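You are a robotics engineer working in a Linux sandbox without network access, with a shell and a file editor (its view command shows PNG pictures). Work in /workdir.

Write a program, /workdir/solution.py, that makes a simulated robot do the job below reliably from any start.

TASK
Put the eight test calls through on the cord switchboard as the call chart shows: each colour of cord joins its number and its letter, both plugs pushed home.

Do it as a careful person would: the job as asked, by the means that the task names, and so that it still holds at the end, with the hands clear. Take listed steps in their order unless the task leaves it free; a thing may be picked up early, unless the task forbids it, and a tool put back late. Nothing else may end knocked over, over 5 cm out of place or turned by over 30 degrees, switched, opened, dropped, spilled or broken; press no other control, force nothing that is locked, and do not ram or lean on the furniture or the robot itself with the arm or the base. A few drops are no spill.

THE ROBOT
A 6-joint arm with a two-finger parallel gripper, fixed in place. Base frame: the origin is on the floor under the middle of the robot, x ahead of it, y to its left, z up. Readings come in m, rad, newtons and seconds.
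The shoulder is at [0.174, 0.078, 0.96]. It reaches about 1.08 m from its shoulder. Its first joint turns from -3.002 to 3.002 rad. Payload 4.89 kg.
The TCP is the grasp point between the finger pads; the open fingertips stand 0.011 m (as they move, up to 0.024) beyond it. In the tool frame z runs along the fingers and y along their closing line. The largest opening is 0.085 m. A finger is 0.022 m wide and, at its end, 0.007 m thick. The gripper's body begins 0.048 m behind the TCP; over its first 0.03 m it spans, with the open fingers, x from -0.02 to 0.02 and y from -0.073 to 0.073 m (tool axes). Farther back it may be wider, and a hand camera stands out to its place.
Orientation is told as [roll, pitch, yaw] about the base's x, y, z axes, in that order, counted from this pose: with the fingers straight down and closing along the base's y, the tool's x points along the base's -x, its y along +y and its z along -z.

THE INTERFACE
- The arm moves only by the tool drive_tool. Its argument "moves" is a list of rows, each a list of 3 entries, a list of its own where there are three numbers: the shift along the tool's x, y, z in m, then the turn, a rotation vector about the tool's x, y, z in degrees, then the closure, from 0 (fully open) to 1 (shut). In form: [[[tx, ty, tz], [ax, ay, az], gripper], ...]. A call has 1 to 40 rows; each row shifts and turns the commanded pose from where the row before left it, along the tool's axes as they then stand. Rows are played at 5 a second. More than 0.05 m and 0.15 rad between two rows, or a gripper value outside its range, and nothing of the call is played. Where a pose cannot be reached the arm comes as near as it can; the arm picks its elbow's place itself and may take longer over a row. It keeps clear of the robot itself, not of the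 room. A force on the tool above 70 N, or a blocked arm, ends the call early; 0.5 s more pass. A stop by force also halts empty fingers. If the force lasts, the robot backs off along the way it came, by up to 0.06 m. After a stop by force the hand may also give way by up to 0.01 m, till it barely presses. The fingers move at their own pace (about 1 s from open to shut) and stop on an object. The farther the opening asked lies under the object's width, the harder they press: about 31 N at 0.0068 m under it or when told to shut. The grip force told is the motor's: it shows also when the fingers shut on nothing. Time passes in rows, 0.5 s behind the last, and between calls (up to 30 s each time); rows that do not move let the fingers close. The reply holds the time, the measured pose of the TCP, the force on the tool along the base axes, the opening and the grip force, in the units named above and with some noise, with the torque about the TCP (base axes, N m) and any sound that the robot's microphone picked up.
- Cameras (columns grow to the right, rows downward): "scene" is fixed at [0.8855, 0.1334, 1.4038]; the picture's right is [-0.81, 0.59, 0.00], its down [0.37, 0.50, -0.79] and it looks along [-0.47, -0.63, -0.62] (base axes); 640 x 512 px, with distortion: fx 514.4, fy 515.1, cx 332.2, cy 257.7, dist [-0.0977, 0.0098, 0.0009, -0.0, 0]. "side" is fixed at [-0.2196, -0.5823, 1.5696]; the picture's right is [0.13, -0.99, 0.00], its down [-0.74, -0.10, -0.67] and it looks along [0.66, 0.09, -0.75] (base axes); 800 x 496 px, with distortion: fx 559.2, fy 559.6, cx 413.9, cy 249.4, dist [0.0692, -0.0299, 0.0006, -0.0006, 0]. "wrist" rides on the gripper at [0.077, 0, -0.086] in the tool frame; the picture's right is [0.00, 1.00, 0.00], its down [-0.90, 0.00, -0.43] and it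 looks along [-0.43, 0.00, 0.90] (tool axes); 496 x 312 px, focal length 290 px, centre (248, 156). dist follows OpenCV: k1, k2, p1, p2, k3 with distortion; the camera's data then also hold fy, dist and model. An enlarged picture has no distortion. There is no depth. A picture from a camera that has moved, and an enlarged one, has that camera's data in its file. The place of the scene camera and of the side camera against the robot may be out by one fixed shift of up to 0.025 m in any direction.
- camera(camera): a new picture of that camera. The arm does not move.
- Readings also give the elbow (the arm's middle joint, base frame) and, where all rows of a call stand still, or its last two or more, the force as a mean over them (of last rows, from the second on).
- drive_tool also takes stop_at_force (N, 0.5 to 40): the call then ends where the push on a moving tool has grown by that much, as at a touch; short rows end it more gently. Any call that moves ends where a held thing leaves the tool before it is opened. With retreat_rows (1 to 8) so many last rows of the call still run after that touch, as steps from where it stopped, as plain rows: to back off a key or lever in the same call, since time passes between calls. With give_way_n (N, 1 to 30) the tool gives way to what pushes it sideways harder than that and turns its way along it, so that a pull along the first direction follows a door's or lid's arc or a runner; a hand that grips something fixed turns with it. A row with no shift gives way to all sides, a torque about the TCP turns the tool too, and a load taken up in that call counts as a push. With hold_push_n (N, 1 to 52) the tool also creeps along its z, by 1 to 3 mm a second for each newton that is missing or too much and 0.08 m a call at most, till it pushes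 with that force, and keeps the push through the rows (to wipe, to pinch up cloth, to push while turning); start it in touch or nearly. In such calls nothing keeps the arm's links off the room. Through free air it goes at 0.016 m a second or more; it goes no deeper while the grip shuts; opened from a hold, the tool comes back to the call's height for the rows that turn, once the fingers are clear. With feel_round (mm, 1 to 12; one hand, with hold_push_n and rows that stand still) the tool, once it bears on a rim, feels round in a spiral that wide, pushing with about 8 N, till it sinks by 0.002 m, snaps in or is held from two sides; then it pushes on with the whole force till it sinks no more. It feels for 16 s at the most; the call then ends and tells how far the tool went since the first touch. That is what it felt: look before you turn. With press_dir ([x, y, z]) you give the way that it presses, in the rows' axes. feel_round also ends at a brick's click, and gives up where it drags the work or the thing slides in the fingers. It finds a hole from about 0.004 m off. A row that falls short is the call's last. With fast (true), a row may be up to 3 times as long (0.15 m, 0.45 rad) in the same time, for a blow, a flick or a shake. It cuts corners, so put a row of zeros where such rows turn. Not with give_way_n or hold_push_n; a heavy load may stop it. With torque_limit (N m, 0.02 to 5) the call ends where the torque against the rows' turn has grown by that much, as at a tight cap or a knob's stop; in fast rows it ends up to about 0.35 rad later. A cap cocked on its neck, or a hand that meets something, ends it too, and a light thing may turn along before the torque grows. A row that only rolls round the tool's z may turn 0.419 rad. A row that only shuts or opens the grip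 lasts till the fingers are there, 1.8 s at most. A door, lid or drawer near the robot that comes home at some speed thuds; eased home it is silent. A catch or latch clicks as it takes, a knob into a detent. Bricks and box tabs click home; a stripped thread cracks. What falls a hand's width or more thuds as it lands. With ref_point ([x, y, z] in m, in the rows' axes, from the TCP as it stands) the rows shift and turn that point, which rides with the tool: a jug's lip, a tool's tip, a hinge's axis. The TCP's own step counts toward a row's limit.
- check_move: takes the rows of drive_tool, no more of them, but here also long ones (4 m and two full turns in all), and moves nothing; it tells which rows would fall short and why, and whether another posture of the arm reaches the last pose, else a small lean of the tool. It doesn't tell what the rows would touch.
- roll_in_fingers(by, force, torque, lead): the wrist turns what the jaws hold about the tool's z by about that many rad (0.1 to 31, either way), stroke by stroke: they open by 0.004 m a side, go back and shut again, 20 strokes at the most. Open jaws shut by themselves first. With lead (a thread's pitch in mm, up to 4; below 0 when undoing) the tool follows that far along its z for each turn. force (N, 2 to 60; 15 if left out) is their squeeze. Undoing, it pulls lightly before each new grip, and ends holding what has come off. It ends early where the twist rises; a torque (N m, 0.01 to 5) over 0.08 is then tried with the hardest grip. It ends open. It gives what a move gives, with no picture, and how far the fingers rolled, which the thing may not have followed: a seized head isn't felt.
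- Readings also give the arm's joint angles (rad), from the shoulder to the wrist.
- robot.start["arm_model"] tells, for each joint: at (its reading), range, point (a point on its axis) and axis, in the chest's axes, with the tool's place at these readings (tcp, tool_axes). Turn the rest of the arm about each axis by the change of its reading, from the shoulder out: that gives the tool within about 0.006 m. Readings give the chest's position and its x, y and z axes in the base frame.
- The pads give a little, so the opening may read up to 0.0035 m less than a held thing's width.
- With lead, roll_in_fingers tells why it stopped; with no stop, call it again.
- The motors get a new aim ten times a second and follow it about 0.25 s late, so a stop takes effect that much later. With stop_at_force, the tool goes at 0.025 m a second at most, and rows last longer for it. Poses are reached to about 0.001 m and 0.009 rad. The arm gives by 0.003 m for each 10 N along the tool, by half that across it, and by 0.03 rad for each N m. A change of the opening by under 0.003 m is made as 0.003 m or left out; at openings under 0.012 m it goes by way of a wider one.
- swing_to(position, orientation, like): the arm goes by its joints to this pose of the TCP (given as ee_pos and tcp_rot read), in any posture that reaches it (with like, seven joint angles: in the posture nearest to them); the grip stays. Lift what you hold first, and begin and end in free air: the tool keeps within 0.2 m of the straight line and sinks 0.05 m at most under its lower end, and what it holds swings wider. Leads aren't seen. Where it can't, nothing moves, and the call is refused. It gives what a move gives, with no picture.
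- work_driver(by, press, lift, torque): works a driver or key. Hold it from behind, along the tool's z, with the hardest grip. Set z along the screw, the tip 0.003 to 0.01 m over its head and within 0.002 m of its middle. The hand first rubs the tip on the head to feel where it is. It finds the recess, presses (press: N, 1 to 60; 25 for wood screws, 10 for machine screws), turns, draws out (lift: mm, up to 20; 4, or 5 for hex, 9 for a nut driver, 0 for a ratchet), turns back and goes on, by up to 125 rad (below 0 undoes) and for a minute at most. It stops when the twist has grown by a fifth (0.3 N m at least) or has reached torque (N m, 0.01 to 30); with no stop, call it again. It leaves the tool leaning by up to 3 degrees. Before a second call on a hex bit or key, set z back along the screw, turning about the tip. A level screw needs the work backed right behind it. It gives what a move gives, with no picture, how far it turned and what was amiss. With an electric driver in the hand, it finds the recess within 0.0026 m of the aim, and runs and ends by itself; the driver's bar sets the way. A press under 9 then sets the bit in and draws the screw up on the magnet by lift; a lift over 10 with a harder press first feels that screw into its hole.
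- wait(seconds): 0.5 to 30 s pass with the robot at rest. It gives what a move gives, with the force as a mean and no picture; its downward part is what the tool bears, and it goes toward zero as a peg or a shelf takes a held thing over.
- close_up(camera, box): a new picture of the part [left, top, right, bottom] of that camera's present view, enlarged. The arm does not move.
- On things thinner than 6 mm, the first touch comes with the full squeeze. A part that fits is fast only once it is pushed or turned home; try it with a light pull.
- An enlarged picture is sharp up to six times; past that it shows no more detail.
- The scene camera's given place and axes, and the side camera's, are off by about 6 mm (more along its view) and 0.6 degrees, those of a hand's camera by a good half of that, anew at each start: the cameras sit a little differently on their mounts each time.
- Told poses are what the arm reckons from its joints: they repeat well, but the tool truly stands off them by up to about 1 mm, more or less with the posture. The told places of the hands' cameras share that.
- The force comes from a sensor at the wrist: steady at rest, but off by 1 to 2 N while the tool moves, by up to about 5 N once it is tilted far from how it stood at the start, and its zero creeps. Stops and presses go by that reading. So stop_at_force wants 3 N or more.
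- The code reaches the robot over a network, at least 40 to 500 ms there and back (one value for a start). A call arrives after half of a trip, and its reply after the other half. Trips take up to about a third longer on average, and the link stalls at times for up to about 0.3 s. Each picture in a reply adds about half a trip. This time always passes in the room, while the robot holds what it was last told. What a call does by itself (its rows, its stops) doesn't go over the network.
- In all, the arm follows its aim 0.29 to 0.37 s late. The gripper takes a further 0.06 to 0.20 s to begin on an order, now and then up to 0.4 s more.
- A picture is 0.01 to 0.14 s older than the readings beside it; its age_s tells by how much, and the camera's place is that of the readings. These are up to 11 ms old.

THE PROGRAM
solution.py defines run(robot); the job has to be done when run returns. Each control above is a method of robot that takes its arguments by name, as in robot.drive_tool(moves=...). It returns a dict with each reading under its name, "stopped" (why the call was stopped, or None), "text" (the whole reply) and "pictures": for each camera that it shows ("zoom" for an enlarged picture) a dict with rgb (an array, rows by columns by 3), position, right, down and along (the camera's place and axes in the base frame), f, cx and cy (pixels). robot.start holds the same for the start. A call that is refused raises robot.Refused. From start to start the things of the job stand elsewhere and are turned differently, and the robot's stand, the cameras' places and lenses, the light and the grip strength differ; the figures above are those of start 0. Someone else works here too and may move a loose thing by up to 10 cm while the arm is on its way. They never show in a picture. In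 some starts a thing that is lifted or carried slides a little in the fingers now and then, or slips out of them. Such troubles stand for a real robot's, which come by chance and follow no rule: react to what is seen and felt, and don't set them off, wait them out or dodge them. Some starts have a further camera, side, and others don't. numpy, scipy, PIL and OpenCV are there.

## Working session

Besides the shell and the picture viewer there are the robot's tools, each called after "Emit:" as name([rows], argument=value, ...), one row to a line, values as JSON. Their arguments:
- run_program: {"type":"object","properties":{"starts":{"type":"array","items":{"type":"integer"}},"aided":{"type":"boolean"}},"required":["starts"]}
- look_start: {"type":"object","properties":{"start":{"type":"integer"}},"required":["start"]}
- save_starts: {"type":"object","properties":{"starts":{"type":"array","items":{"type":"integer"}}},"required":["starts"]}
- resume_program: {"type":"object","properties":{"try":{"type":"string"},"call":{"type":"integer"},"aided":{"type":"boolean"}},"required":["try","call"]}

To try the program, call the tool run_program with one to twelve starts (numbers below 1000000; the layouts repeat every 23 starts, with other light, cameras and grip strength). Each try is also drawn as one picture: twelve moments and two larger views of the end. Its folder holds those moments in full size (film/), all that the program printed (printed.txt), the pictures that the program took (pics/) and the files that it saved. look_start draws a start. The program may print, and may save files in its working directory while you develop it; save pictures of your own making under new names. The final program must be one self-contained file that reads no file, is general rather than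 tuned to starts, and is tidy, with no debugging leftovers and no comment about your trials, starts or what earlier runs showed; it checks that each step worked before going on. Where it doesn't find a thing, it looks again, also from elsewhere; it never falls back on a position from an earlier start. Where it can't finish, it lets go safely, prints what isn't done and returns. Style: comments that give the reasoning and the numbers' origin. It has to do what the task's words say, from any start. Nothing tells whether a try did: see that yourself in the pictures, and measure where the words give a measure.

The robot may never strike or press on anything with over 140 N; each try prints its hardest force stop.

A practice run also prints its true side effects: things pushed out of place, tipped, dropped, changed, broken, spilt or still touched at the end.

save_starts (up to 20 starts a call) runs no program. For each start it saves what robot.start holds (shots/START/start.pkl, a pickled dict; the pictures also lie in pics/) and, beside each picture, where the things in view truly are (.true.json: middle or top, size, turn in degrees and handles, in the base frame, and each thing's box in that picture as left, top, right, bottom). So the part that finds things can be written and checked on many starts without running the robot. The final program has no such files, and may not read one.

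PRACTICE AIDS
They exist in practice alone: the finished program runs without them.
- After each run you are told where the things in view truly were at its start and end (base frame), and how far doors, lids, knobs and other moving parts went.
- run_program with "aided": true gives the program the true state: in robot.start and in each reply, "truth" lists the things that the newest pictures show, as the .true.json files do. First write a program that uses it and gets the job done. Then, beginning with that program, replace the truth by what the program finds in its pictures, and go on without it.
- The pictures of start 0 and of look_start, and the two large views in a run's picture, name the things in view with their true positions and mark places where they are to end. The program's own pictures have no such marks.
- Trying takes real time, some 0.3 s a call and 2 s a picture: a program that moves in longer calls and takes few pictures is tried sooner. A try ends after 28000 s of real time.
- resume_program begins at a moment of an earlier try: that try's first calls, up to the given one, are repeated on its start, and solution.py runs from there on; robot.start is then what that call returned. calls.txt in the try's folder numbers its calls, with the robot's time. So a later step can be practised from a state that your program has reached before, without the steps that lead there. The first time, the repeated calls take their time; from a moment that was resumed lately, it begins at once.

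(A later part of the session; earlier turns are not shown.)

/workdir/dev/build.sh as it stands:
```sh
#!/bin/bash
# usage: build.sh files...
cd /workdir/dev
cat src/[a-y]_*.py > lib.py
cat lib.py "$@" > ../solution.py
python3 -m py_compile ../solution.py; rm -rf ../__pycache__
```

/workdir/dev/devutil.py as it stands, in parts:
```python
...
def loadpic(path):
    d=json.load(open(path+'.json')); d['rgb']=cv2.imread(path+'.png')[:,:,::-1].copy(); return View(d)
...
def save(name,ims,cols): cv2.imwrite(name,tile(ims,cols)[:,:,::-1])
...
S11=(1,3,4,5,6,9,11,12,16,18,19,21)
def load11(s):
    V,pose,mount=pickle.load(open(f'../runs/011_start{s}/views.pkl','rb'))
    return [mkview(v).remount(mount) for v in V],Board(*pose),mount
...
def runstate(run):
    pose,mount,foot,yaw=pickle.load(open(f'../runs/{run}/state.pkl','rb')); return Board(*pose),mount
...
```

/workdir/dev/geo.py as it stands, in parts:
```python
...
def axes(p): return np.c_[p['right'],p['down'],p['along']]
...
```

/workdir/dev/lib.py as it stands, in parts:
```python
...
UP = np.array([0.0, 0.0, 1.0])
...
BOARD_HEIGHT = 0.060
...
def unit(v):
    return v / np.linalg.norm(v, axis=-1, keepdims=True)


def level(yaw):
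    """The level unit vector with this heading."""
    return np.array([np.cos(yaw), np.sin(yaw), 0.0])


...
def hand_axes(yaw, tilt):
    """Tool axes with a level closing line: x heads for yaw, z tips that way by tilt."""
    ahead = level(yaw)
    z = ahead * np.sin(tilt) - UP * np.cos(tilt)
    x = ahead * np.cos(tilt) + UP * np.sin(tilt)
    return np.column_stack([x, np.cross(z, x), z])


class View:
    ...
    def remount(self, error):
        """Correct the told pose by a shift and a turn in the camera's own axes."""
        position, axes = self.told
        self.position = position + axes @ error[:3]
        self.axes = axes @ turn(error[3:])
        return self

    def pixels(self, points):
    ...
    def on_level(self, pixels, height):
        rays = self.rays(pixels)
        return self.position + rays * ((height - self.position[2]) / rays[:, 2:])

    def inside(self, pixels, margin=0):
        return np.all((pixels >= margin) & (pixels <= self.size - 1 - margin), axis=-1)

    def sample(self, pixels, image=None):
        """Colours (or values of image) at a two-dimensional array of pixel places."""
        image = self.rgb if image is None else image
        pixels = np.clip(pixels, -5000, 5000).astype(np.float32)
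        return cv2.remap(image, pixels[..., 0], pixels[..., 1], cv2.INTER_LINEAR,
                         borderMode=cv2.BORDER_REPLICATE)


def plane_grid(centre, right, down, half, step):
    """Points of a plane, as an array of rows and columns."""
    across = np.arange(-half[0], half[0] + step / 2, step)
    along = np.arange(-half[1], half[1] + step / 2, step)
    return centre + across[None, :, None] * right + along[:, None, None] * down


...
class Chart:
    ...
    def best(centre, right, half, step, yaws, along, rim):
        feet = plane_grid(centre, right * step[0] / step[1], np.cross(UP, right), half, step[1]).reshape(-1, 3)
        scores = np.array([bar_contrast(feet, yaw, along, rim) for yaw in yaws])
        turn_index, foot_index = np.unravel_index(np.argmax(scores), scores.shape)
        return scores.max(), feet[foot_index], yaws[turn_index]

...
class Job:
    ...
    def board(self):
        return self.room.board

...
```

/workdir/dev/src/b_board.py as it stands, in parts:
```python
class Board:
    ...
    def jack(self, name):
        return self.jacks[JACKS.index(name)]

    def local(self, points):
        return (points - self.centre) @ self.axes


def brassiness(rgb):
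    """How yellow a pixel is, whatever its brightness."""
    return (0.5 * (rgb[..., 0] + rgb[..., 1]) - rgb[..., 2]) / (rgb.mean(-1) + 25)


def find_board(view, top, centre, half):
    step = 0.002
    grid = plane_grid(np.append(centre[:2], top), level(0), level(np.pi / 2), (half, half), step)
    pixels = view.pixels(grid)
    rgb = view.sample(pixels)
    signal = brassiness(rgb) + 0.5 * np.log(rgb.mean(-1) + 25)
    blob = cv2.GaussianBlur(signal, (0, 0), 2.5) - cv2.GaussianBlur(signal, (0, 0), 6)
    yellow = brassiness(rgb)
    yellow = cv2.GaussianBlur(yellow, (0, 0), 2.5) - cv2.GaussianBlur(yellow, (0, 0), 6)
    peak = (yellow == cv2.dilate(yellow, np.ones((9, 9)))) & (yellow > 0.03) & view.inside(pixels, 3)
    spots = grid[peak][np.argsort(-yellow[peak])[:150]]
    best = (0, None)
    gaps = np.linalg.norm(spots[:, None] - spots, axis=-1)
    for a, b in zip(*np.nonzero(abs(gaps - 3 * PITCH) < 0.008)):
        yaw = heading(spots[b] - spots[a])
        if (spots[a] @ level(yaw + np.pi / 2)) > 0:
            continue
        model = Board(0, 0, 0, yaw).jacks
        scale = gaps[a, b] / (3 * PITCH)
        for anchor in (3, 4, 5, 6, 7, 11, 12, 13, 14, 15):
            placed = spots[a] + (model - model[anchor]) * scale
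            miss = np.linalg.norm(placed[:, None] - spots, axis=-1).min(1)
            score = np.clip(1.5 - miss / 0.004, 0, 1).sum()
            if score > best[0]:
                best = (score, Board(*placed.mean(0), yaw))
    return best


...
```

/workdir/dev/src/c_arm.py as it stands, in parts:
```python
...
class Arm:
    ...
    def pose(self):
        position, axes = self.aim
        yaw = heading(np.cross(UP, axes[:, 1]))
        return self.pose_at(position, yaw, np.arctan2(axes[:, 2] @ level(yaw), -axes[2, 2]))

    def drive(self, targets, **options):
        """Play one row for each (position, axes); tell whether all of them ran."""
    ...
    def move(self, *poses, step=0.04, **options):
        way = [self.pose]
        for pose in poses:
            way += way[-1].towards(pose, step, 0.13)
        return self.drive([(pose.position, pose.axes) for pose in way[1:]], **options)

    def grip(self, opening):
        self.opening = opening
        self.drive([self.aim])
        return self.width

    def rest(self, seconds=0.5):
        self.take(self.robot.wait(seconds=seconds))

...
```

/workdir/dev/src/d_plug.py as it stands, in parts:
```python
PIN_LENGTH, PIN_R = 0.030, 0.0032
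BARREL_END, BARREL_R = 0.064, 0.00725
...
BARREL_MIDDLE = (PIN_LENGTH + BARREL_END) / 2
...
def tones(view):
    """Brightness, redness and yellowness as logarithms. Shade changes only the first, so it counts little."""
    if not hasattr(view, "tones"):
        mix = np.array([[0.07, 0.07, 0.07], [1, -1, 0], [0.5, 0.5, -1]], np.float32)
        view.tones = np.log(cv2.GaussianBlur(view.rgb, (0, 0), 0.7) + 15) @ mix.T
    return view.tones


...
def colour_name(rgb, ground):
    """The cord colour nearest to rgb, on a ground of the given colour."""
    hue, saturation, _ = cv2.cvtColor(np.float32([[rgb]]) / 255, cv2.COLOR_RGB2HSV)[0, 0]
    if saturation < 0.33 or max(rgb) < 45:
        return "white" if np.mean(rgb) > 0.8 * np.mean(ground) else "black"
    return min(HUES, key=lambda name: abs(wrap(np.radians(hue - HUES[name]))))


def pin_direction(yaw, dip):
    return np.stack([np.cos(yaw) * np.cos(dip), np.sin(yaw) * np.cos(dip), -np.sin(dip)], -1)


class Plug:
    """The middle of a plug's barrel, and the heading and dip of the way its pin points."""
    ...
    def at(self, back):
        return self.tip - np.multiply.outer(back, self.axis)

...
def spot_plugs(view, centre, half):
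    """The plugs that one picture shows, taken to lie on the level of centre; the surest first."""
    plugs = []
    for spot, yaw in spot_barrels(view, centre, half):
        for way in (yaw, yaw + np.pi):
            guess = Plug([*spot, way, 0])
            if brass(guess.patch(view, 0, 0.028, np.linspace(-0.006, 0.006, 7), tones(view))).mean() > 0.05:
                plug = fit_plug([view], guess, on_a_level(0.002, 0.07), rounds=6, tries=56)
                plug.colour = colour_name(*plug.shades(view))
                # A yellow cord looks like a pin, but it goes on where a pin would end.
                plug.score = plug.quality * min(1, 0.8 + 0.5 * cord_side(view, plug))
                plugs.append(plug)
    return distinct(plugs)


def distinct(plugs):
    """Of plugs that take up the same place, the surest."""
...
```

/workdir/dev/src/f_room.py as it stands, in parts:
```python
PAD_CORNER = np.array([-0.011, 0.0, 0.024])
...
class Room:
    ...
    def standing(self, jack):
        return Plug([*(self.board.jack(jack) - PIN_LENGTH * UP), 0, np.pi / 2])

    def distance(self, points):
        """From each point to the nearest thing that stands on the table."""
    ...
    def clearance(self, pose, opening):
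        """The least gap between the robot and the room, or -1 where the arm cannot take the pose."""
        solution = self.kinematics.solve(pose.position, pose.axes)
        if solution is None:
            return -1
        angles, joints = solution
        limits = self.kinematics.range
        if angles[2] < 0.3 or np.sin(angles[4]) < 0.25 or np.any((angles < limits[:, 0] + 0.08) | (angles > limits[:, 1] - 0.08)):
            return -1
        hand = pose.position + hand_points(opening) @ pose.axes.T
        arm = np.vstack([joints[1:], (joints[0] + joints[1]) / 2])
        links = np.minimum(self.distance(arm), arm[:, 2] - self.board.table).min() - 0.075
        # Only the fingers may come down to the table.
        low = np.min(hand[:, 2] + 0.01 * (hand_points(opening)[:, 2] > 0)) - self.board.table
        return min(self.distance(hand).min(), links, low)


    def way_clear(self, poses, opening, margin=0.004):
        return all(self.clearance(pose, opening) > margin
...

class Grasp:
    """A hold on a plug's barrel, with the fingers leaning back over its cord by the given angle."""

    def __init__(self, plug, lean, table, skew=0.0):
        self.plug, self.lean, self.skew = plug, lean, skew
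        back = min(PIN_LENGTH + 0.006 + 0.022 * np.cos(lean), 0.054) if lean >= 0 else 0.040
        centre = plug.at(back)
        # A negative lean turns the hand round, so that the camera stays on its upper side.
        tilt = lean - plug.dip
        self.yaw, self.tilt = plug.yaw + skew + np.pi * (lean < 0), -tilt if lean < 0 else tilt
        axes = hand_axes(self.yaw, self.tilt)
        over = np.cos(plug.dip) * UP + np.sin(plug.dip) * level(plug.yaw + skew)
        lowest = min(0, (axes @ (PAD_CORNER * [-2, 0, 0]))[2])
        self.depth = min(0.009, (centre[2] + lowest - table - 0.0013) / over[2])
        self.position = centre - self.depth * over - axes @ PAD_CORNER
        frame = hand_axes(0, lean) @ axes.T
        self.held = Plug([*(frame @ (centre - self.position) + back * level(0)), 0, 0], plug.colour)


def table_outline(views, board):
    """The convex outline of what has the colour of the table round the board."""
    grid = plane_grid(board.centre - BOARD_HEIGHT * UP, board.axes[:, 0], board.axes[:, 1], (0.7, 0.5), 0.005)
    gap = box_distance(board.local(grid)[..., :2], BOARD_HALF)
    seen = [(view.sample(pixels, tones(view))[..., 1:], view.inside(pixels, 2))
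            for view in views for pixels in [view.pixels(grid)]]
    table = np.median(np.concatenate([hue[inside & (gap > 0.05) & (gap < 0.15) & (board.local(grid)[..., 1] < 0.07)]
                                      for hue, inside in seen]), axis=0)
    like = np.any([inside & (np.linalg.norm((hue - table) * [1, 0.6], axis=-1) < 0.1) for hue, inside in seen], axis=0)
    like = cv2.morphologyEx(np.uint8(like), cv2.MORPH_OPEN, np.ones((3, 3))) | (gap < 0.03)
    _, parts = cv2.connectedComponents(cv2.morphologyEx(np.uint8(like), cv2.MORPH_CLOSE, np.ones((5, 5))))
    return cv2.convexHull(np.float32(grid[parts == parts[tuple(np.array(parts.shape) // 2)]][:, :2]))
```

View /workdir/start0/pics/000_scene.png

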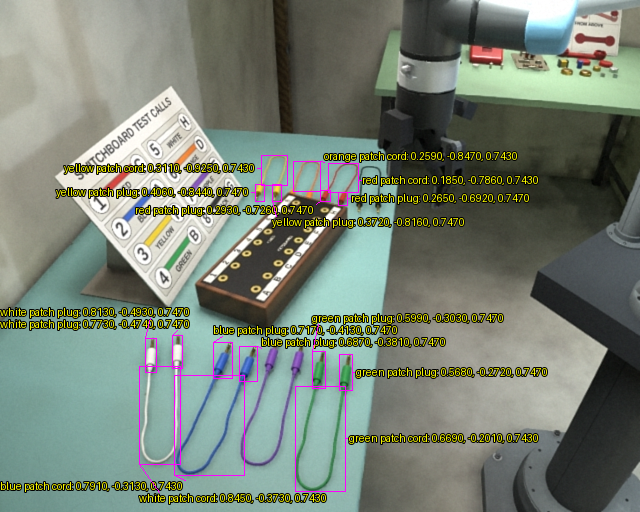

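```bash
cd /workdir; ls runs | tail -30; ls runs/012_start9 runs/012_start9/film; cat runs/012_start9/log.txt; nproc; free -g
```

```text
003_start0
004_start0
005_start0
005_start4
006_start0
007_start0
008_start0
009_start0
010_start0
010_start10
011_start1
011_start11
011_start12
011_start16
011_start18
011_start19
011_start21
011_start3
011_start4
011_start5
011_start6
011_start9
012_start0
012_start1
012_start2
012_start9
runs/012_start9:
calls.txt
film
film.png
log.txt
pics
printed.txt
solution.py
state.pkl

runs/012_start9/film:
00_0s.png
01_21s.png
02_45s.png
03_69s.png
04_88s.png
05_113s.png
06_142s.png
07_172s.png
08_212s.png
09_257s.png
10_320s.png
11_362s.png
[19 t30] board [0.4144, -0.5564, 0.8001, 0.6675] [-1.71, 2.09, -0.35, -3.59, 1.14, -3.18] err 0.07 chart 0.71 weakest 0.00 re1C bl2A ye3F gr4B wh5H or6D pu7E bl8G 
[31 t43] survey red0.84 red0.82 blu0.83 blu0.82 yel0.86 yel0.84 gre0.80 gre0.49 whi0.72 whi0.59 ora0.85 ora0.84 pur0.80 pur0.79 bla0.78 bla0.77
[35 t53] located orange [([-0.195, -0.064, -0.055], 9, np.float64(1.5), np.float64(0.94)), ([-0.188, -0.108, -0.055], 9, np.float64(1.5), np.float64(0.94))] expected [[-0.242, -0.071, -0.053], [-0.235, -0.114, -0.053]]
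[35 t53] direct 6 [55.0, -15.0] 0.03
[37 t63] pregrasp [0.21, 0.88, -0.51] q 0.89 ev 0.90
[40 t68] down [0.1, 0.3, 0.4] [0.98, -0.2, -0.92] None
[41 t69] grip 0.0144 32.3 [0.4, 0.3, 0.7]
[52 t88] hand [1.06, -0.27, -2.06] -3.1 q 0.91 ring [0.06, -0.28, 0.0]
[54 t91] in 0.01 11.1 [0.14, 0.02, 1.2] None None
[55 t93] in 0.028 21.5 [0.72, 2.36, 17.2] None None
[56 t94] in 0.033 27.2 [1.41, 1.95, 15.5] None None
[57 t96] in 0.037 30.2 [1.56, 1.82, 15.4] snap None
[63 t106] located orange [([-0.271, -0.11, -0.054], -177, np.float64(1.6), np.float64(0.91))] expected [[-0.281, -0.066, -0.053]]
[63 t106] direct D [28.0, 0.0] 0.03
[65 t113] pregrasp [-0.44, 0.15, -0.22] q 0.93 ev 0.94
   call 68 stopped in row 5: the force on the tool changed by as much as was asked; the commanded pose now lies on the row's line, as far along as the tool got  None [1.6, -0.6, 0.9]
[68 t117] down [-0.4, -0.8, 1.1] [0.65, -0.74, -1.8] stopped in row 5: the force on the tool changed by as much as was asked; the commanded pose now lies on the row's line, as far along as the tool got
[69 t119] grip 0.0147 32.4 [-0.7, -0.8, 2.7]
[73 t128] hand [-0.36, -0.13, -0.72] -2.8 q 0.98 ring [0.04, -1.04, 0.0]
[75 t131] in 0.01 9.8 [0.17, 0.38, 1.9] None None
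[76 t133] in 0.028 20.4 [-0.27, -1.31, 22.6] None None
[77 t134] in 0.033 25.6 [0.04, -0.92, 22.1] None None
[78 t135] in 0.037 29.8 [0.24, -0.83, 21.2] None None
[79 t136] in 0.041 33.9 [0.67, -0.28, 20.9] None None
[80 t138] in 0.045 34.8 [0.93, -1.24, 28.8] None None
[88 t150] located green [([0.188, 0.136, -0.06], -170, np.float64(2.4), np.float64(0.8)), ([0.181, 0.18, -0.061], -170, np.float64(2.7), np.float64(0.81))] expected [[0.235, 0.145, -0.053], [0.227, 0.188, -0.053]]
[88 t150] direct 4 [55.0, 0.0] 0.03
[90 t158] pregrasp [-1.19, 0.13, -0.31] q 0.91 ev 0.88
   call 93 stopped in row 5: the force on the tool changed by as much as was asked; the commanded pose now lies on the row's line, as far along as the tool got  None [3.3, -0.1, 1.5]
[93 t162] down [-0.4, 0.4, 1.4] [-1.49, -0.08, -1.62] stopped in row 5: the force on the tool changed by as much as was asked; the commanded pose now lies on the row's line, as far along as the tool got
[94 t164] grip 0.0144 33.1 [-0.4, 0.3, 1.2]
[105 t184] hand [-0.92, -0.89, 1.36] 1.0 q 0.75 ring None
[107 t187] in 0.01 10.6 [-1.62, -0.76, 2.5] None None
[108 t189] in 0.028 20.4 [0.33, -2.17, 20.2] None None
[109 t190] in 0.033 25.7 [-0.11, -3.86, 17.9] None None
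[110 t191] in 0.037 30.4 [-0.16, -2.3, 17.2] snap None
[116 t204] located green [([0.231, -0.112, -0.057], -3, np.float64(-3.5), np.float64(0.81))] expected [[0.234, -0.096, -0.053]]
[116 t204] fetch [-20.0, 0.0] 0.03
[118 t212] pregrasp [0.56, 1.25, -1.01] q 0.95 ev 1.00
   call 121 stopped in row 5: the force on the tool changed by as much as was asked; the commanded pose now lies on the row's line, as far along as the tool got  None [0.3, 0.4, 1.3]
[121 t217] down [-1.1, 0.1, 1.1] [0.13, 0.22, -1.56] stopped in row 5: the force on the tool changed by as much as was asked; the commanded pose now lies on the row's line, as far along as the tool got
[122 t218] grip 0.0147 32.9 [0.3, -1.1, 2.1]
[130 t240] located green [([0.321, -0.067, -0.054], 8, np.float64(1.9), np.float64(0.87))] expected [[0.184, -0.11, -0.06], [0.316, -0.076, -0.053]]
[130 t240] direct B [35.0, 0.0] 0.03
[132 t245] pregrasp [-0.05, 0.26, -0.36] q 0.94 ev 0.91
[135 t249] down [0.0, -0.2, -0.3] [0.75, 0.49, -0.62] None
[136 t251] grip 0.0147 33.3 [0.2, -0.4, -0.1]
[140 t260] hand [-0.79, -0.23, -2.05] -2.4 q 0.97 ring [-0.22, -0.52, 0.0]
[142 t263] in 0.01 10.4 [-0.78, -0.66, 0.7] None None
[143 t265] in 0.028 21.1 [-1.49, 1.18, 17.9] None None
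[144 t266] in 0.033 27.2 [-0.66, -1.64, 15.2] None None
[145 t267] in 0.037 31.3 [-0.52, -1.63, 15.4] snap None
[153 t280] located black [([-0.253, 0.122, -0.06], 15, np.float64(0.7), np.float64(0.83)), ([-0.241, 0.078, -0.061], 15, np.float64(2.0), np.float64(0.83))] expected [[-0.298, 0.109, -0.053], [-0.286, 0.067, -0.053], [-0.286, 0.067, -0.053]]
[153 t280] direct 8 [55.0, 0.0] 0.03
[155 t287] pregrasp [-0.52, 0.74, 0.09] q 0.83 ev 0.88
   call 158 stopped in row 5: the force on the tool changed by as much as was asked; the commanded pose now lies on the row's line, as far along as the tool got  None [-0.4, 3.3, 1.6]
[158 t292] down [-0.2, 0.0, 1.7] [-0.02, 0.22, -1.22] stopped in row 5: the force on the tool changed by as much as was asked; the commanded pose now lies on the row's line, as far along as the tool got
[159 t293] grip 0.0144 32.5 [-1.0, 0.6, 1.6]
[170 t313] hand [1.28, -0.05, 0.01] -1.1 q 0.87 ring [-0.03, -0.36, 0.0]
[172 t316] in 0.01 9.3 [-0.12, -0.8, 1.3] None None
[173 t318] in 0.028 18.9 [1.93, 1.15, 17.5] None None
[174 t319] in 0.033 24.5 [2.18, 1.47, 17.4] None None
[175 t320] in 0.037 28.6 [1.63, 1.9, 16.8] snap None
[181 t332] located black [([-0.338, -0.088, -0.048], 175, np.float64(-13.7), np.float64(0.8))] expected [[-0.361, -0.066, -0.053]]
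[181 t332] direct G [35.0, 0.0] 0.03
[183 t337] pregrasp [-2.03, -0.31, -0.46] q 0.94 ev 0.89
   call 186 stopped in row 5: the force on the tool changed by as much as was asked; the commanded pose now lies on the row's line, as far along as the tool got  None [1.6, -0.6, 2.0]
[186 t341] down [-0.4, 0.1, 1.7] [-0.03, -0.32, -1.32] stopped in row 5: the force on the tool changed by as much as was asked; the commanded pose now lies on the row's line, as far along as the tool got
[187 t343] grip 0.0147 32.7 [0.3, 0.0, 2.3]
[191 t352] hand [0.6, -0.35, -1.55] -1.5 q 0.98 ring [0.0, -0.64, 0.0]
[193 t355] in 0.01 10.6 [0.17, 0.38, 1.3] None None
[194 t356] in 0.028 25.2 [1.02, -0.8, 10.0] None None
[195 t358] in 0.033 29.9 [0.66, -0.14, 9.8] snap None
2
               total        used        free      shared  buff/cache   available
Mem:               3           0           3           0           0           3
Swap:              0           0           0
```

```bash
cd /workdir; cat runs/012_start2/log.txt; cat runs/012_start1/log.txt; cat dev/montage.py
```

```text
[19 t31] board [0.5246, -0.517, 0.8, 0.6861] [1.73, 0.85, 2.85, -0.91, 5.4, -0.32] err 0.13 chart 0.68 weakest 0.00 re1C bl2E ye3F gr4B wh5H or6D pu7A bl8G 
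[31 t44] survey red0.81 red0.81 blu0.85 blu0.84 yel0.89 yel0.86 gre0.53 whi0.84 whi0.81 ora0.86 ora0.84 pur0.84 pur0.81 bla0.46
[35 t53] located orange [([-0.229, -0.046, -0.054], 5, np.float64(2.2), np.float64(0.94)), ([-0.23, -0.001, -0.054], 7, np.float64(1.7), np.float64(0.93))] expected [[-0.276, -0.05, -0.053], [-0.277, -0.006, -0.053]]
[35 t53] direct 6 [55.0, 0.0] 0.03
[37 t62] pregrasp [1.25, 1.57, -2.65] q 0.87 ev 0.91
[40 t67] down [0.1, 0.1, 0.3] [0.67, 1.03, -0.45] None
[41 t68] grip 0.0148 35.8 [0.1, -0.1, 0.8]
[52 t87] hand [1.4, 0.14, -4.71] -6.5 q 0.94 ring [0.21, -0.13, 0.0]
   call 54 stopped in row 4: the force on the tool changed by as much as was asked; the commanded pose now lies on the row's line, as far along as the tool got  None [1.1, -0.7, 1.7]
[54 t90] in 0.01 3.6 [0.08, -0.06, 0.9] None stopped in row 4: the force on the tool changed by as much as was asked; the commanded pose now lies on the row's line, as far along as the tool got
[55 t92] SETBACK the pin missed the jack
[19 t28] board [0.5268, -0.5411, 0.8001, 0.7982] [-2.79, -4.1, 0.36, 7.39, 1.67, -1.17] err 0.08 chart 0.70 weakest 0.00 re1C bl2A ye3F gr4B wh5H or6D pu7E bl8G 
[31 t42] survey red0.96 red0.95 blu0.92 blu0.90 yel0.90 yel0.90 gre0.89 gre0.82 whi0.88 whi0.86 ora0.96 ora0.93 pur0.91 pur0.91 bla0.69 bla0.67
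[35 t52] located orange [([-0.225, -0.057, -0.054], -8, np.float64(2.0), np.float64(0.96)), ([-0.23, -0.101, -0.053], -8, np.float64(1.3), np.float64(0.95))] expected [[-0.277, -0.095, -0.053], [-0.271, -0.051, -0.053]]
[35 t52] direct 6 [55.0, -8.0] 0.03
[37 t63] pregrasp [1.06, 0.82, -1.1] q 0.90 ev 0.95
[40 t68] down [-0.2, 0.5, 0.0] [1.47, -1.28, 0.96] None
[41 t69] grip 0.0144 28.7 [0.4, 0.4, 0.7]
[52 t89] hand [0.79, 0.28, -2.77] -6.7 q 0.92 ring [-0.07, -0.01, 0.0]
[54 t92] in 0.01 9.3 [0.62, -0.93, 1.2] None None
[55 t94] in 0.028 21.1 [1.59, -2.92, 13.5] None None
[56 t95] in 0.033 27.7 [1.92, -4.41, 10.1] None None
[57 t96] in 0.037 28.0 [1.62, -5.68, 17.3] None None
[58 t97] in 0.041 34.3 [3.06, -3.72, 12.0] None None
[59 t98] in 0.045 34.9 [2.48, -4.84, 17.4] None None
[65 t111] located orange [([-0.296, -0.02, -0.06], 169, np.float64(22.5), np.float64(0.93))] expected [[-0.278, 0.011, -0.053]]
[65 t111] direct D [45.0, 0.0] 0.03
[67 t118] pregrasp [-0.17, -0.03, 0.2] q 0.96 ev 0.74
[70 t122] down [0.8, -0.6, -0.1] [0.94, -0.75, -9.7] None
[71 t124] grip 0.0139 28.8 [0.9, -0.2, 1.6]
[75 t132] hand [-3.74, 0.17, 0.1] 16.5 q 0.93 ring [0.19, -0.0, 0.0]
   call 77 stopped in row 3: the force on the tool changed by as much as was asked; the commanded pose now lies on the row's line, as far along as the tool got  None [-3.9, 1.1, -1.1]
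[77 t135] in 0.01 2.9 [0.66, 1.62, -9.0] None stopped in row 3: the force on the tool changed by as much as was asked; the commanded pose now lies on the row's line, as far along as the tool got
[78 t136] SETBACK the pin missed the jack
import sys, cv2, numpy as np
def montage(files, cols, w=None):
    ims=[cv2.imread(f) for f in files]
    if w: ims=[cv2.resize(i,(w,int(i.shape[0]*w/i.shape[1])),interpolation=cv2.INTER_AREA if i.shape[1]>w else cv2.INTER_CUBIC) for i in ims]
    H=max(i.shape[0] for i in ims); W=max(i.shape[1] for i in ims)
    rows=(len(ims)+cols-1)//cols
    out=np.zeros((H*rows,W*cols,3),np.uint8)
    for k,i in enumerate(ims):
        out[(k//cols)*H:(k//cols)*H+i.shape[0],(k%cols)*W:(k%cols)*W+i.shape[1]]=i
    return out
if __name__=='__main__':
    cv2.imwrite(sys.argv[1],montage(sys.argv[4:],int(sys.argv[2]),int(sys.argv[3]) or None))
```

View /workdir/runs/012_start9/film.png

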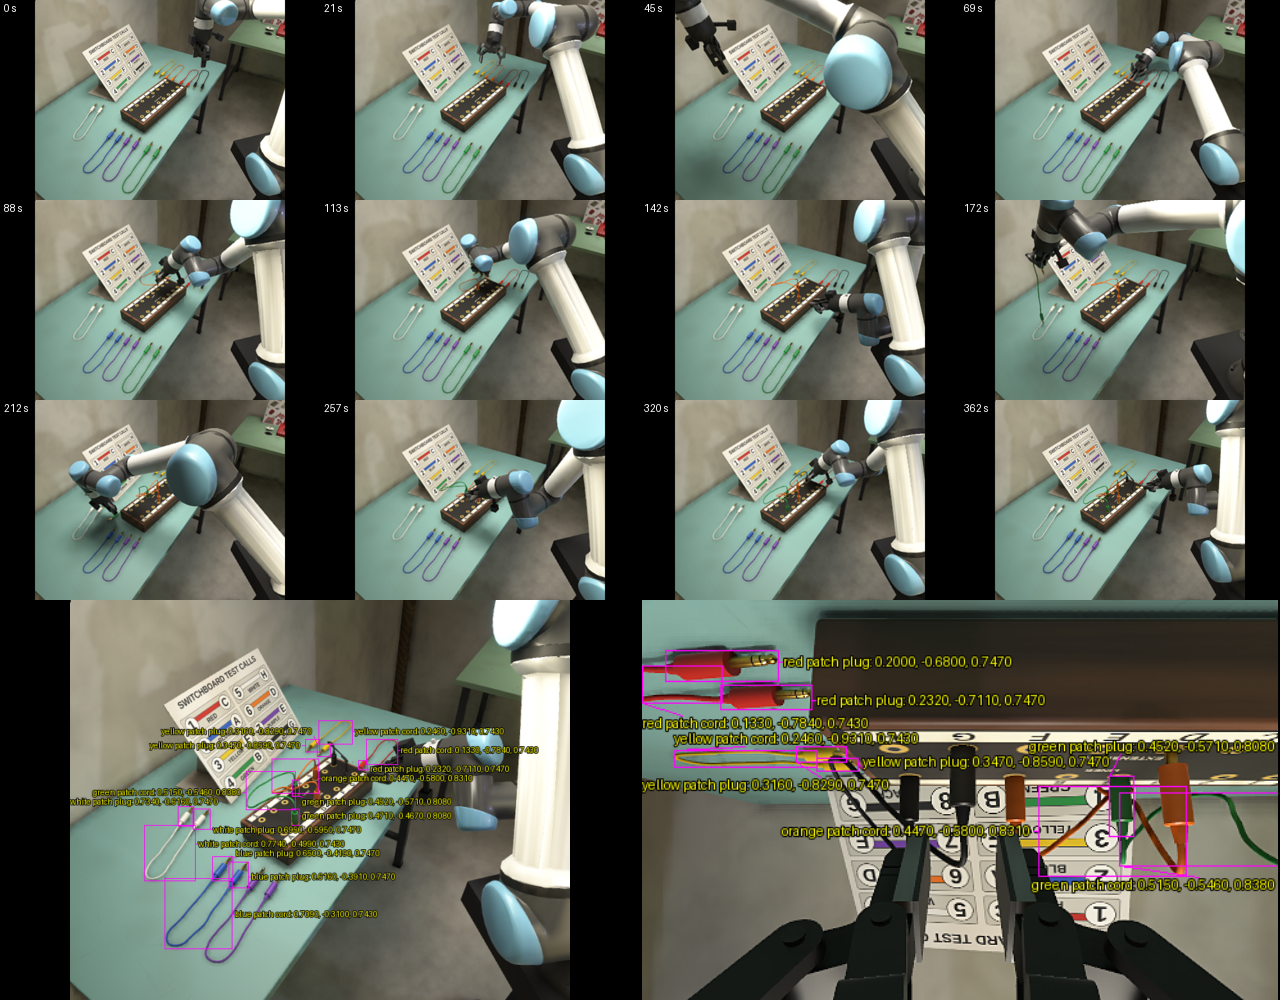

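```bash
cd /workdir; ls runs/012_start9/pics | grep png | tr '\n' ' '; head -c 1500 runs/012_start9/calls.txt
```

```text
000_scene.png 000_side.png 000_wrist.png 002_wrist.png 005_wrist.png 007_wrist.png 010_wrist.png 012_wrist.png 014_wrist.png 017_wrist.png 019_zoom.png 021_zoom.png 023_zoom.png 026_wrist.png 027_zoom.png 028_zoom.png 030_wrist.png 032_zoom.png 033_zoom.png 035_wrist.png 036_zoom.png 037_zoom.png 040_zoom.png 043_zoom.png 046_zoom.png 055_zoom.png 056_zoom.png 059_zoom.png 060_zoom.png 065_zoom.png 076_zoom.png 078_zoom.png 081_zoom.png 091_zoom.png 103_zoom.png 104_zoom.png 106_zoom.png 109_zoom.png 111_zoom.png 120_zoom.png 121_zoom.png 123_zoom.png 124_zoom.png 129_zoom.png 139_zoom.png 141_zoom.png 144_zoom.png 155_zoom.png 158_zoom.png 160_zoom.png 169_zoom.png 178_zoom.png 179_zoom.png 181_zoom.png 183_zoom.png 186_zoom.png 194_zoom.png 195_zoom.png 197_zoom.png 198_zoom.png 202_zoom.png 212_zoom.png 214_zoom.png 216_zoom.png 225_zoom.png 233_zoom.png 234_zoom.png 1 3.2 s drive_tool
2 3.4 s camera
3 5.5 s drive_tool
4 5.7 s camera
5 10.1 s drive_tool
6 10.3 s camera
7 13.2 s drive_tool
8 13.3 s camera
9 15.4 s drive_tool
10 15.6 s camera
11 17.8 s drive_tool
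12 17.9 s camera
13 20.8 s drive_tool
14 21.0 s camera
15 25.8 s drive_tool
16 25.9 s close_up
17 26.1 s close_up
18 30.1 s drive_tool
19 30.3 s close_up
20 33.7 s drive_tool
21 33.8 s camera
22 34.0 s close_up
23 35.1 s close_up
24 38.6 s drive_tool
25 38.8 s camera
26 39.0 s close_up
27 40.0 s close_up
28 43.4 s drive_tool
29 43.5 s camera
30 43.8 s close_up
31 44.8 s close_up
32 49.1 s drive_tool
33 49.2 s close_up
34 52.9 s drive_tool
35 53.0 s close_up
36 63.1 s drive_tool
37 63.2 s close_up
38 64.6 s drive_tool
39 65.7 s wait
40 67.5 s drive_tool
41 69.2 s drive_tool
42 76.4 s drive_tool
43 78.5 s wait
44 78.7 s close_up
45 78.9 s close_up
46 82.6 s drive_tool
47 82.8 s close_up
48 83.0 s close_up
49 85.5 s drive_tool
50 86.9 s drive_tool
51 88.1 s wait
52 88.2 s close_up
53 89.5 s drive_tool
54 91.2 s drive_tool
55 93.0 s drive_tool
56 94.2 s drive_tool
57 95.5 s drive_tool
58 97.1 s drive_tool
59 98.9 s drive_tool
60 103.4 s drive_tool
61 103.5 s close_up
62 106.5 s drive_tool
63 106.6 s close_up
64 112.6 s drive_tool
65 112.7 s close_up
66 114.1 s drive_tool
67 115.2 s wait
68 117.1 s drive_tool
69 118.9 s drive_tool
70 125.2 s drive_tool
71 126.6 s drive_tool
72 127.7 s wait
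73 127.9 s close_up
74 129.2 s drive_tool
75 130.8 s drive_tool
76 132.7 s drive_tool
77 133.9 s d
```

```bash
cd /workdir/runs/012_start9/pics; python3 /workdir/dev/montage.py /workdir/dev/m0.png 3 600 233_zoom.png 234_zoom.png 103_zoom.png 178_zoom.png 179_zoom.png 225_zoom.png
```

```text
(no output)
```

View /workdir/dev/m0.png

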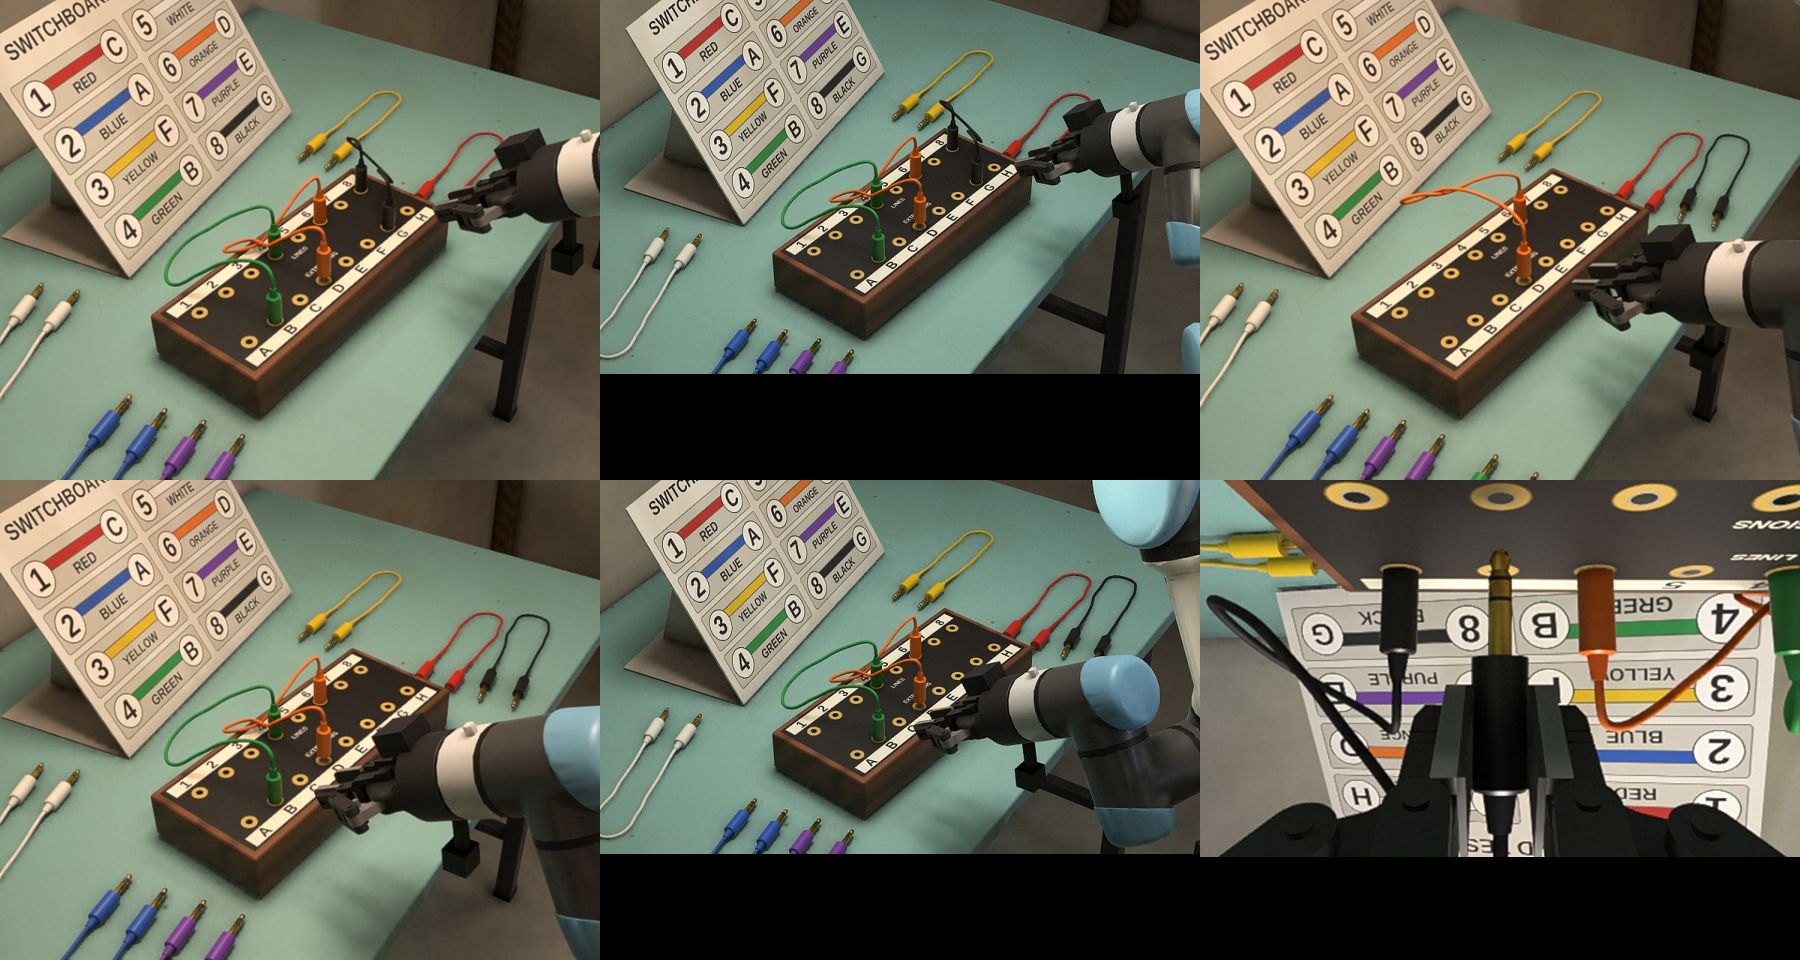

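```bash
cd /workdir/dev; cat > t11.py <<'E'
from devutil import *
ims=[]
for s in S11:
    V,b,m=load11(s)
    grid=plane_grid(b.centre-UP*0.057,-b.axes[:,0],b.axes[:,1],(0.56,0.26),0.0018)
    out=np.zeros(grid.shape,np.float32); best=np.full(grid.shape[:2],1e9)
    for v in V:
        px=v.pixels(grid); ins=v.inside(px,1)
        d=np.linalg.norm(grid-v.position,axis=-1); res=d/v.focal[0]/np.maximum(abs((grid-v.position)[...,2])/d,0.1)**2
        use=ins&(res<best); out[use]=v.sample(px)[use]; best[use]=res[use]
    cv2.putText(out,str(s),(5,20),0,0.7,(255,255,0),2)
    ims.append(out)
save('m0.png',ims,3)
E
python3 t11.py
```

```text
(no output)
```

View /workdir/dev/m0.png

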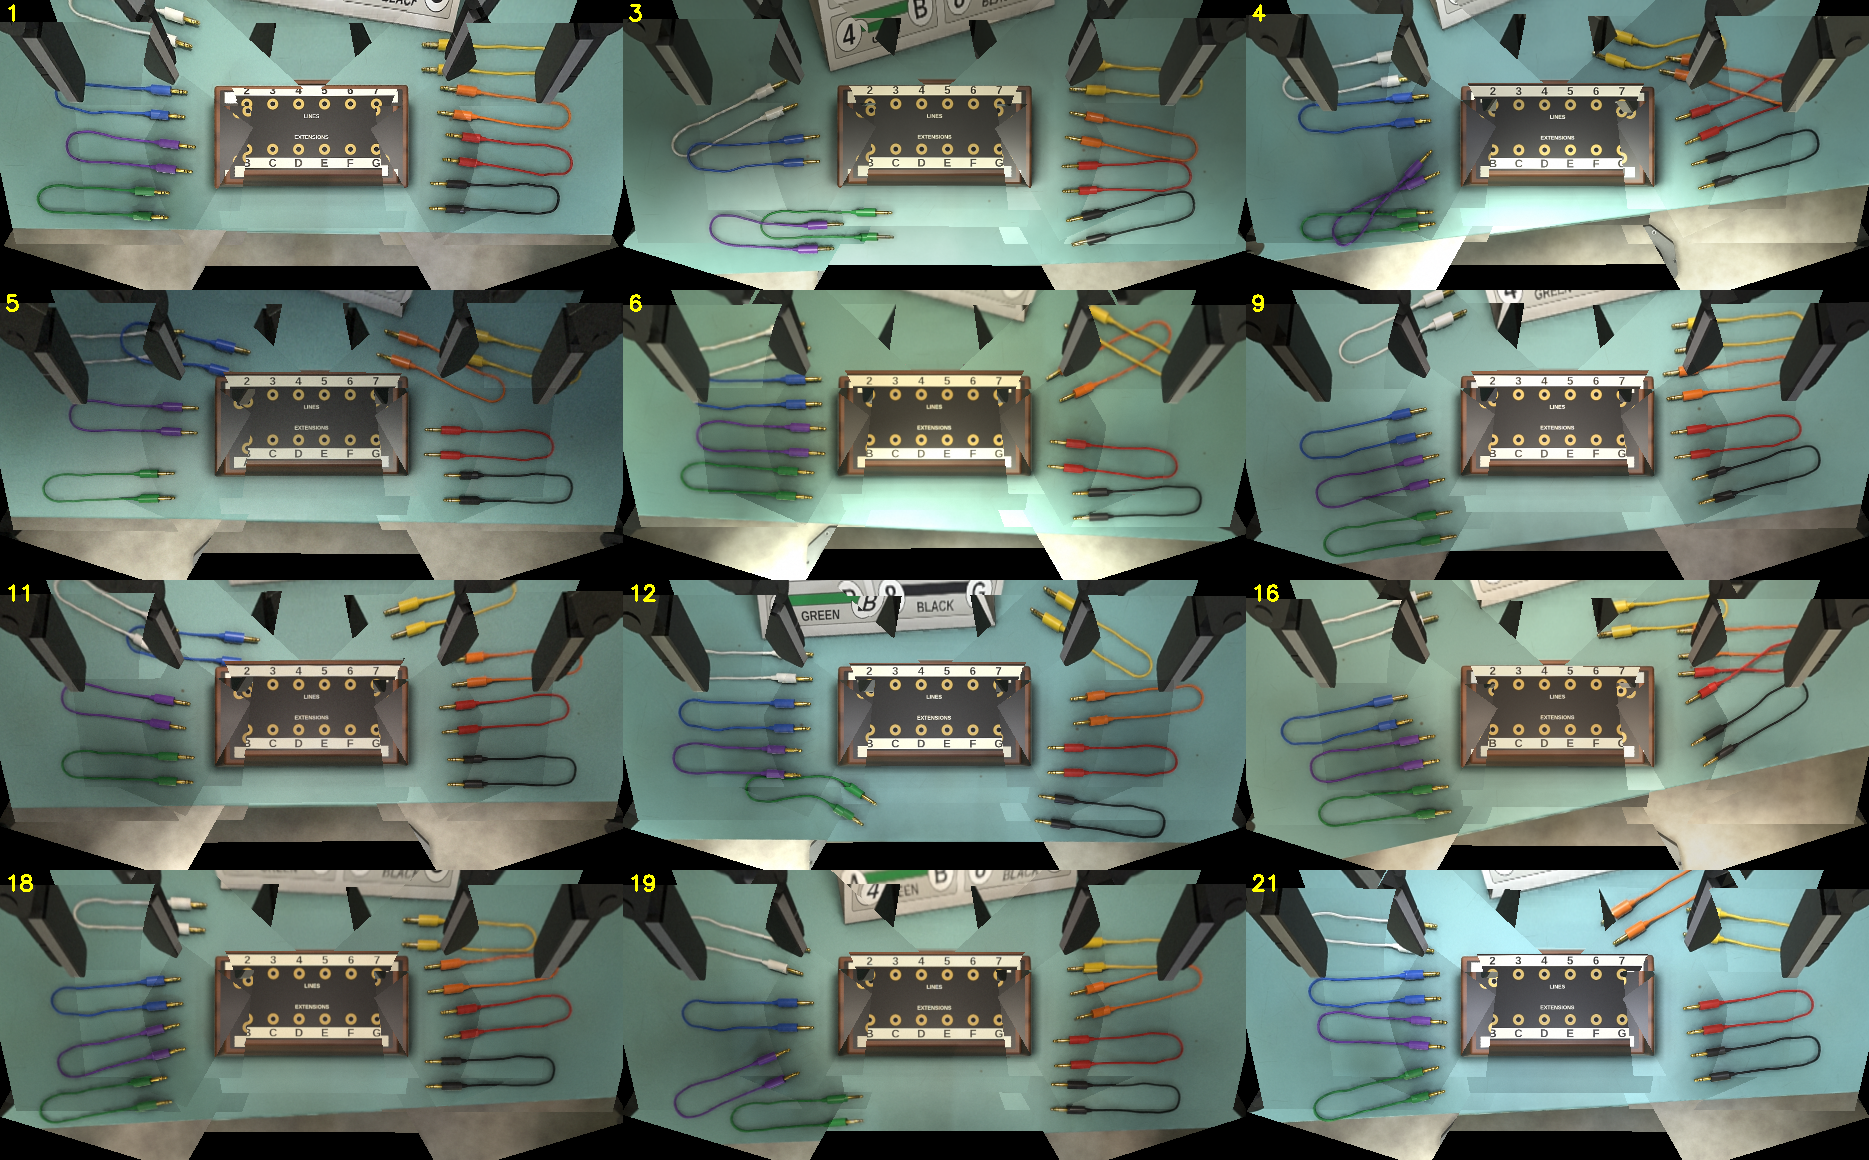

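```bash
cd /workdir/dev; python3 - <<'E'
import re
p='src/f_room.py'; s=open(p).read()
s=s.replace("""        return Plug([*(self.board.jack(jack) - PIN_LENGTH * UP), 0, np.pi / 2])""",
"""        return Plug([*(self.board.jack(jack) + (BARREL_MIDDLE - PIN_LENGTH) * UP), 0, np.pi / 2])""")
a=s.index('class Grasp:'); b=s.index('def table_outline')
s=s[:a]+'''class Hold:
    """How a plug sits in the fingers: its tip in tool axes, and the hand's lean back over its cord."""

    def __init__(self, tip, lean, colour):
        self.tip, self.lean, self.colour = tip, lean, colour

    def plug(self, pose):
        dip = self.lean - pose.tilt
        middle = pose.position + pose.axes @ self.tip - BARREL_MIDDLE * pin_direction(pose.yaw, dip)
        return Plug([*middle, pose.yaw, dip], self.colour)


class Grasp:
    """A way to take a plug by its barrel, with the fingers leaning back over its cord by the given angle."""

    def __init__(self, plug, lean, floor, skew=0.0):
        self.plug, self.lean, self.floor, self.skew = plug, lean, floor, skew
        back = BARREL_END - 0.002 - 0.006 * np.tan(lean) if lean >= 0 else 0.044
        centre = plug.at(back)
        # A negative lean turns the hand round, so that the camera stays on its upper side.
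        tilt = lean - plug.dip
        self.yaw, self.tilt = plug.yaw + skew + np.pi * (lean < 0), -tilt if lean < 0 else tilt
        axes = hand_axes(self.yaw, self.tilt)
        over = np.cos(plug.dip) * UP + np.sin(plug.dip) * level(plug.yaw + skew)
        lowest = min(0, (axes @ (PAD_CORNER * [-2, 0, 0]))[2])
        self.depth = min(0.008, (centre[2] + lowest - floor - 0.0013) / max(over[2], 0.1))
        self.position = centre - self.depth * over - axes @ PAD_CORNER
        tip = centre + back * pin_direction(plug.yaw + skew, plug.dip)
        self.hold = Hold(axes.T @ (tip - self.position), lean, plug.colour)


'''+s[b:]
s=s.replace("""        return min(self.distance(hand).min(), links, low)


    def way_clear""","""        return min(self.distance(hand).min(), links, low)

    def way_clear""")
open(p,'w').write(s)

p='src/c_arm.py'; s=open(p).read()
s=s.replace('''    def grip(self, opening):''','''    def settle(self, pose):
        """Come to rest on pose. A stop by force leaves the commanded pose unknown by a little; this clears that."""
        self.move(pose, step=0.02)
        self.rest()
        self.aim = (self.position, self.axes)
        self.drive([(pose.position, pose.axes)] * 2)

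    def grip(self, opening):''')
open(p,'w').write(s)

p='src/b_board.py'; s=open(p).read()
s=s.replace("""    signal = brassiness(rgb) + 0.5 * np.log(rgb.mean(-1) + 25)
    blob = cv2.GaussianBlur(signal, (0, 0), 2.5) - cv2.GaussianBlur(signal, (0, 0), 6)
""","")
open(p,'w').write(s)

s=open('src/d_plug.py').read()
s+='''


def uncovered(views, plugs, board):
    """The colours whose cord shows without a break from plug to plug, so that no other lies across it."""
    step, half = 0.0008, np.array([0.56, 0.28])
    grid = plane_grid(board.centre + (0.004 - BOARD_HEIGHT) * UP, board.axes[:, 0], board.axes[:, 1], half, step)
    tone, nearest = np.zeros(grid.shape, np.float32), np.ones(grid.shape[:2])
    for view in views:
        pixels = view.pixels(grid)
        off_middle = abs(2 * pixels / view.size - 1).max(-1)
        better = off_middle < nearest
        tone[better], nearest[better] = view.sample(pixels, tones(view))[better], off_middle[better]
    colours = sorted({plug.colour for plug in plugs})
    cells = {colour: [tuple(np.int32((board.local(plug.middle)[:2] + half) / step)[::-1]) for plug in plugs if plug.colour == colour]
             for colour in colours}
    shades = np.array([np.mean([plug.tones for plug in plugs if plug.colour == colour], axis=0) for colour in colours])
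    ground = np.median(shades[:, 1], axis=0)
    spans = shades[:, 0] - ground
    along = (tone - ground) @ unit(spans).T
    winner = along.argmax(-1)
    free = set()
    for index, colour in enumerate(colours):
        mask = (winner == index) & (along[..., index] > 0.35 * np.linalg.norm(spans[index]))
        _, parts = cv2.connectedComponents(np.uint8(mask))
        ends = [set(parts[max(row - 8, 0):row + 9, max(column - 8, 0):column + 9].ravel()) - {0} for row, column in cells[colour]]
        if len(ends) == 2 and ends[0] & ends[1]:
            free.add(colour)
    uncovered.debug = (winner, along, spans, colours, tone)
    return free
'''
s=s.replace("""                plug.colour = colour_name(*plug.shades(view))
""","""                plug.colour, plug.tones = colour_name(*plug.shades(view)), plug.shades(view, tones(view))
""")
open('src/d_plug.py','w').write(s)
E
./build.sh; cat > t12.py <<'E'
from devutil import *
import sys,time
ims=[]
for run in sys.argv[1:]:
    b,m=runstate(run)
    fs=sorted(glob.glob(f'../runs/{run}/pics/*.png')); fs=[f for f in fs if 'scene' not in f and 'side' not in f]
    k=[i for i in range(len(fs)-8) if all('wrist' in fs[i+3*j] and 'zoom' in fs[i+3*j+1] and 'zoom' in fs[i+3*j+2] for j in range(3))][0]
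    V=[loadpic(fs[k+3*j+i][:-4]).remount(m) for j in (0,2) for i in (1,2)]
    plugs=[]; t=time.time()
    for v in V:
        c=v.on_level(v.size/2,b.table+BARREL_R)[0]; plugs+=spot_plugs(v,c,0.22)
    plugs=[p for p in distinct(plugs) if p.score>0.38]; t1=time.time()
    fr=uncovered(V,plugs,b); print(run,len(plugs),set(p.colour for p in plugs)-fr,t1-t,time.time()-t1)
    w,al,sp,cols,tone=uncovered.debug
    pal=dict(red=(255,0,0),orange=(255,128,0),yellow=(255,255,0),green=(0,200,0),blue=(0,0,255),purple=(160,0,200),white=(255,255,255),black=(0,0,0))
    out=np.full(tone.shape,128,np.uint8)
    for i,c in enumerate(cols): out[(w==i)&(al[...,i]>0.35*np.linalg.norm(sp[i]))]=pal[c]
    ims.append(out[:,::-1])
save('m0.png',ims,1)
E
python3 t12.py 012_start2 012_start9
```

```text
012_start2 12 {'orange', 'red', 'white', 'yellow', 'purple', 'blue'} 2.2463080883026123 0.562830924987793
012_start9 13 {'white', 'green', 'blue'} 2.289990186691284 0.5066673755645752
```

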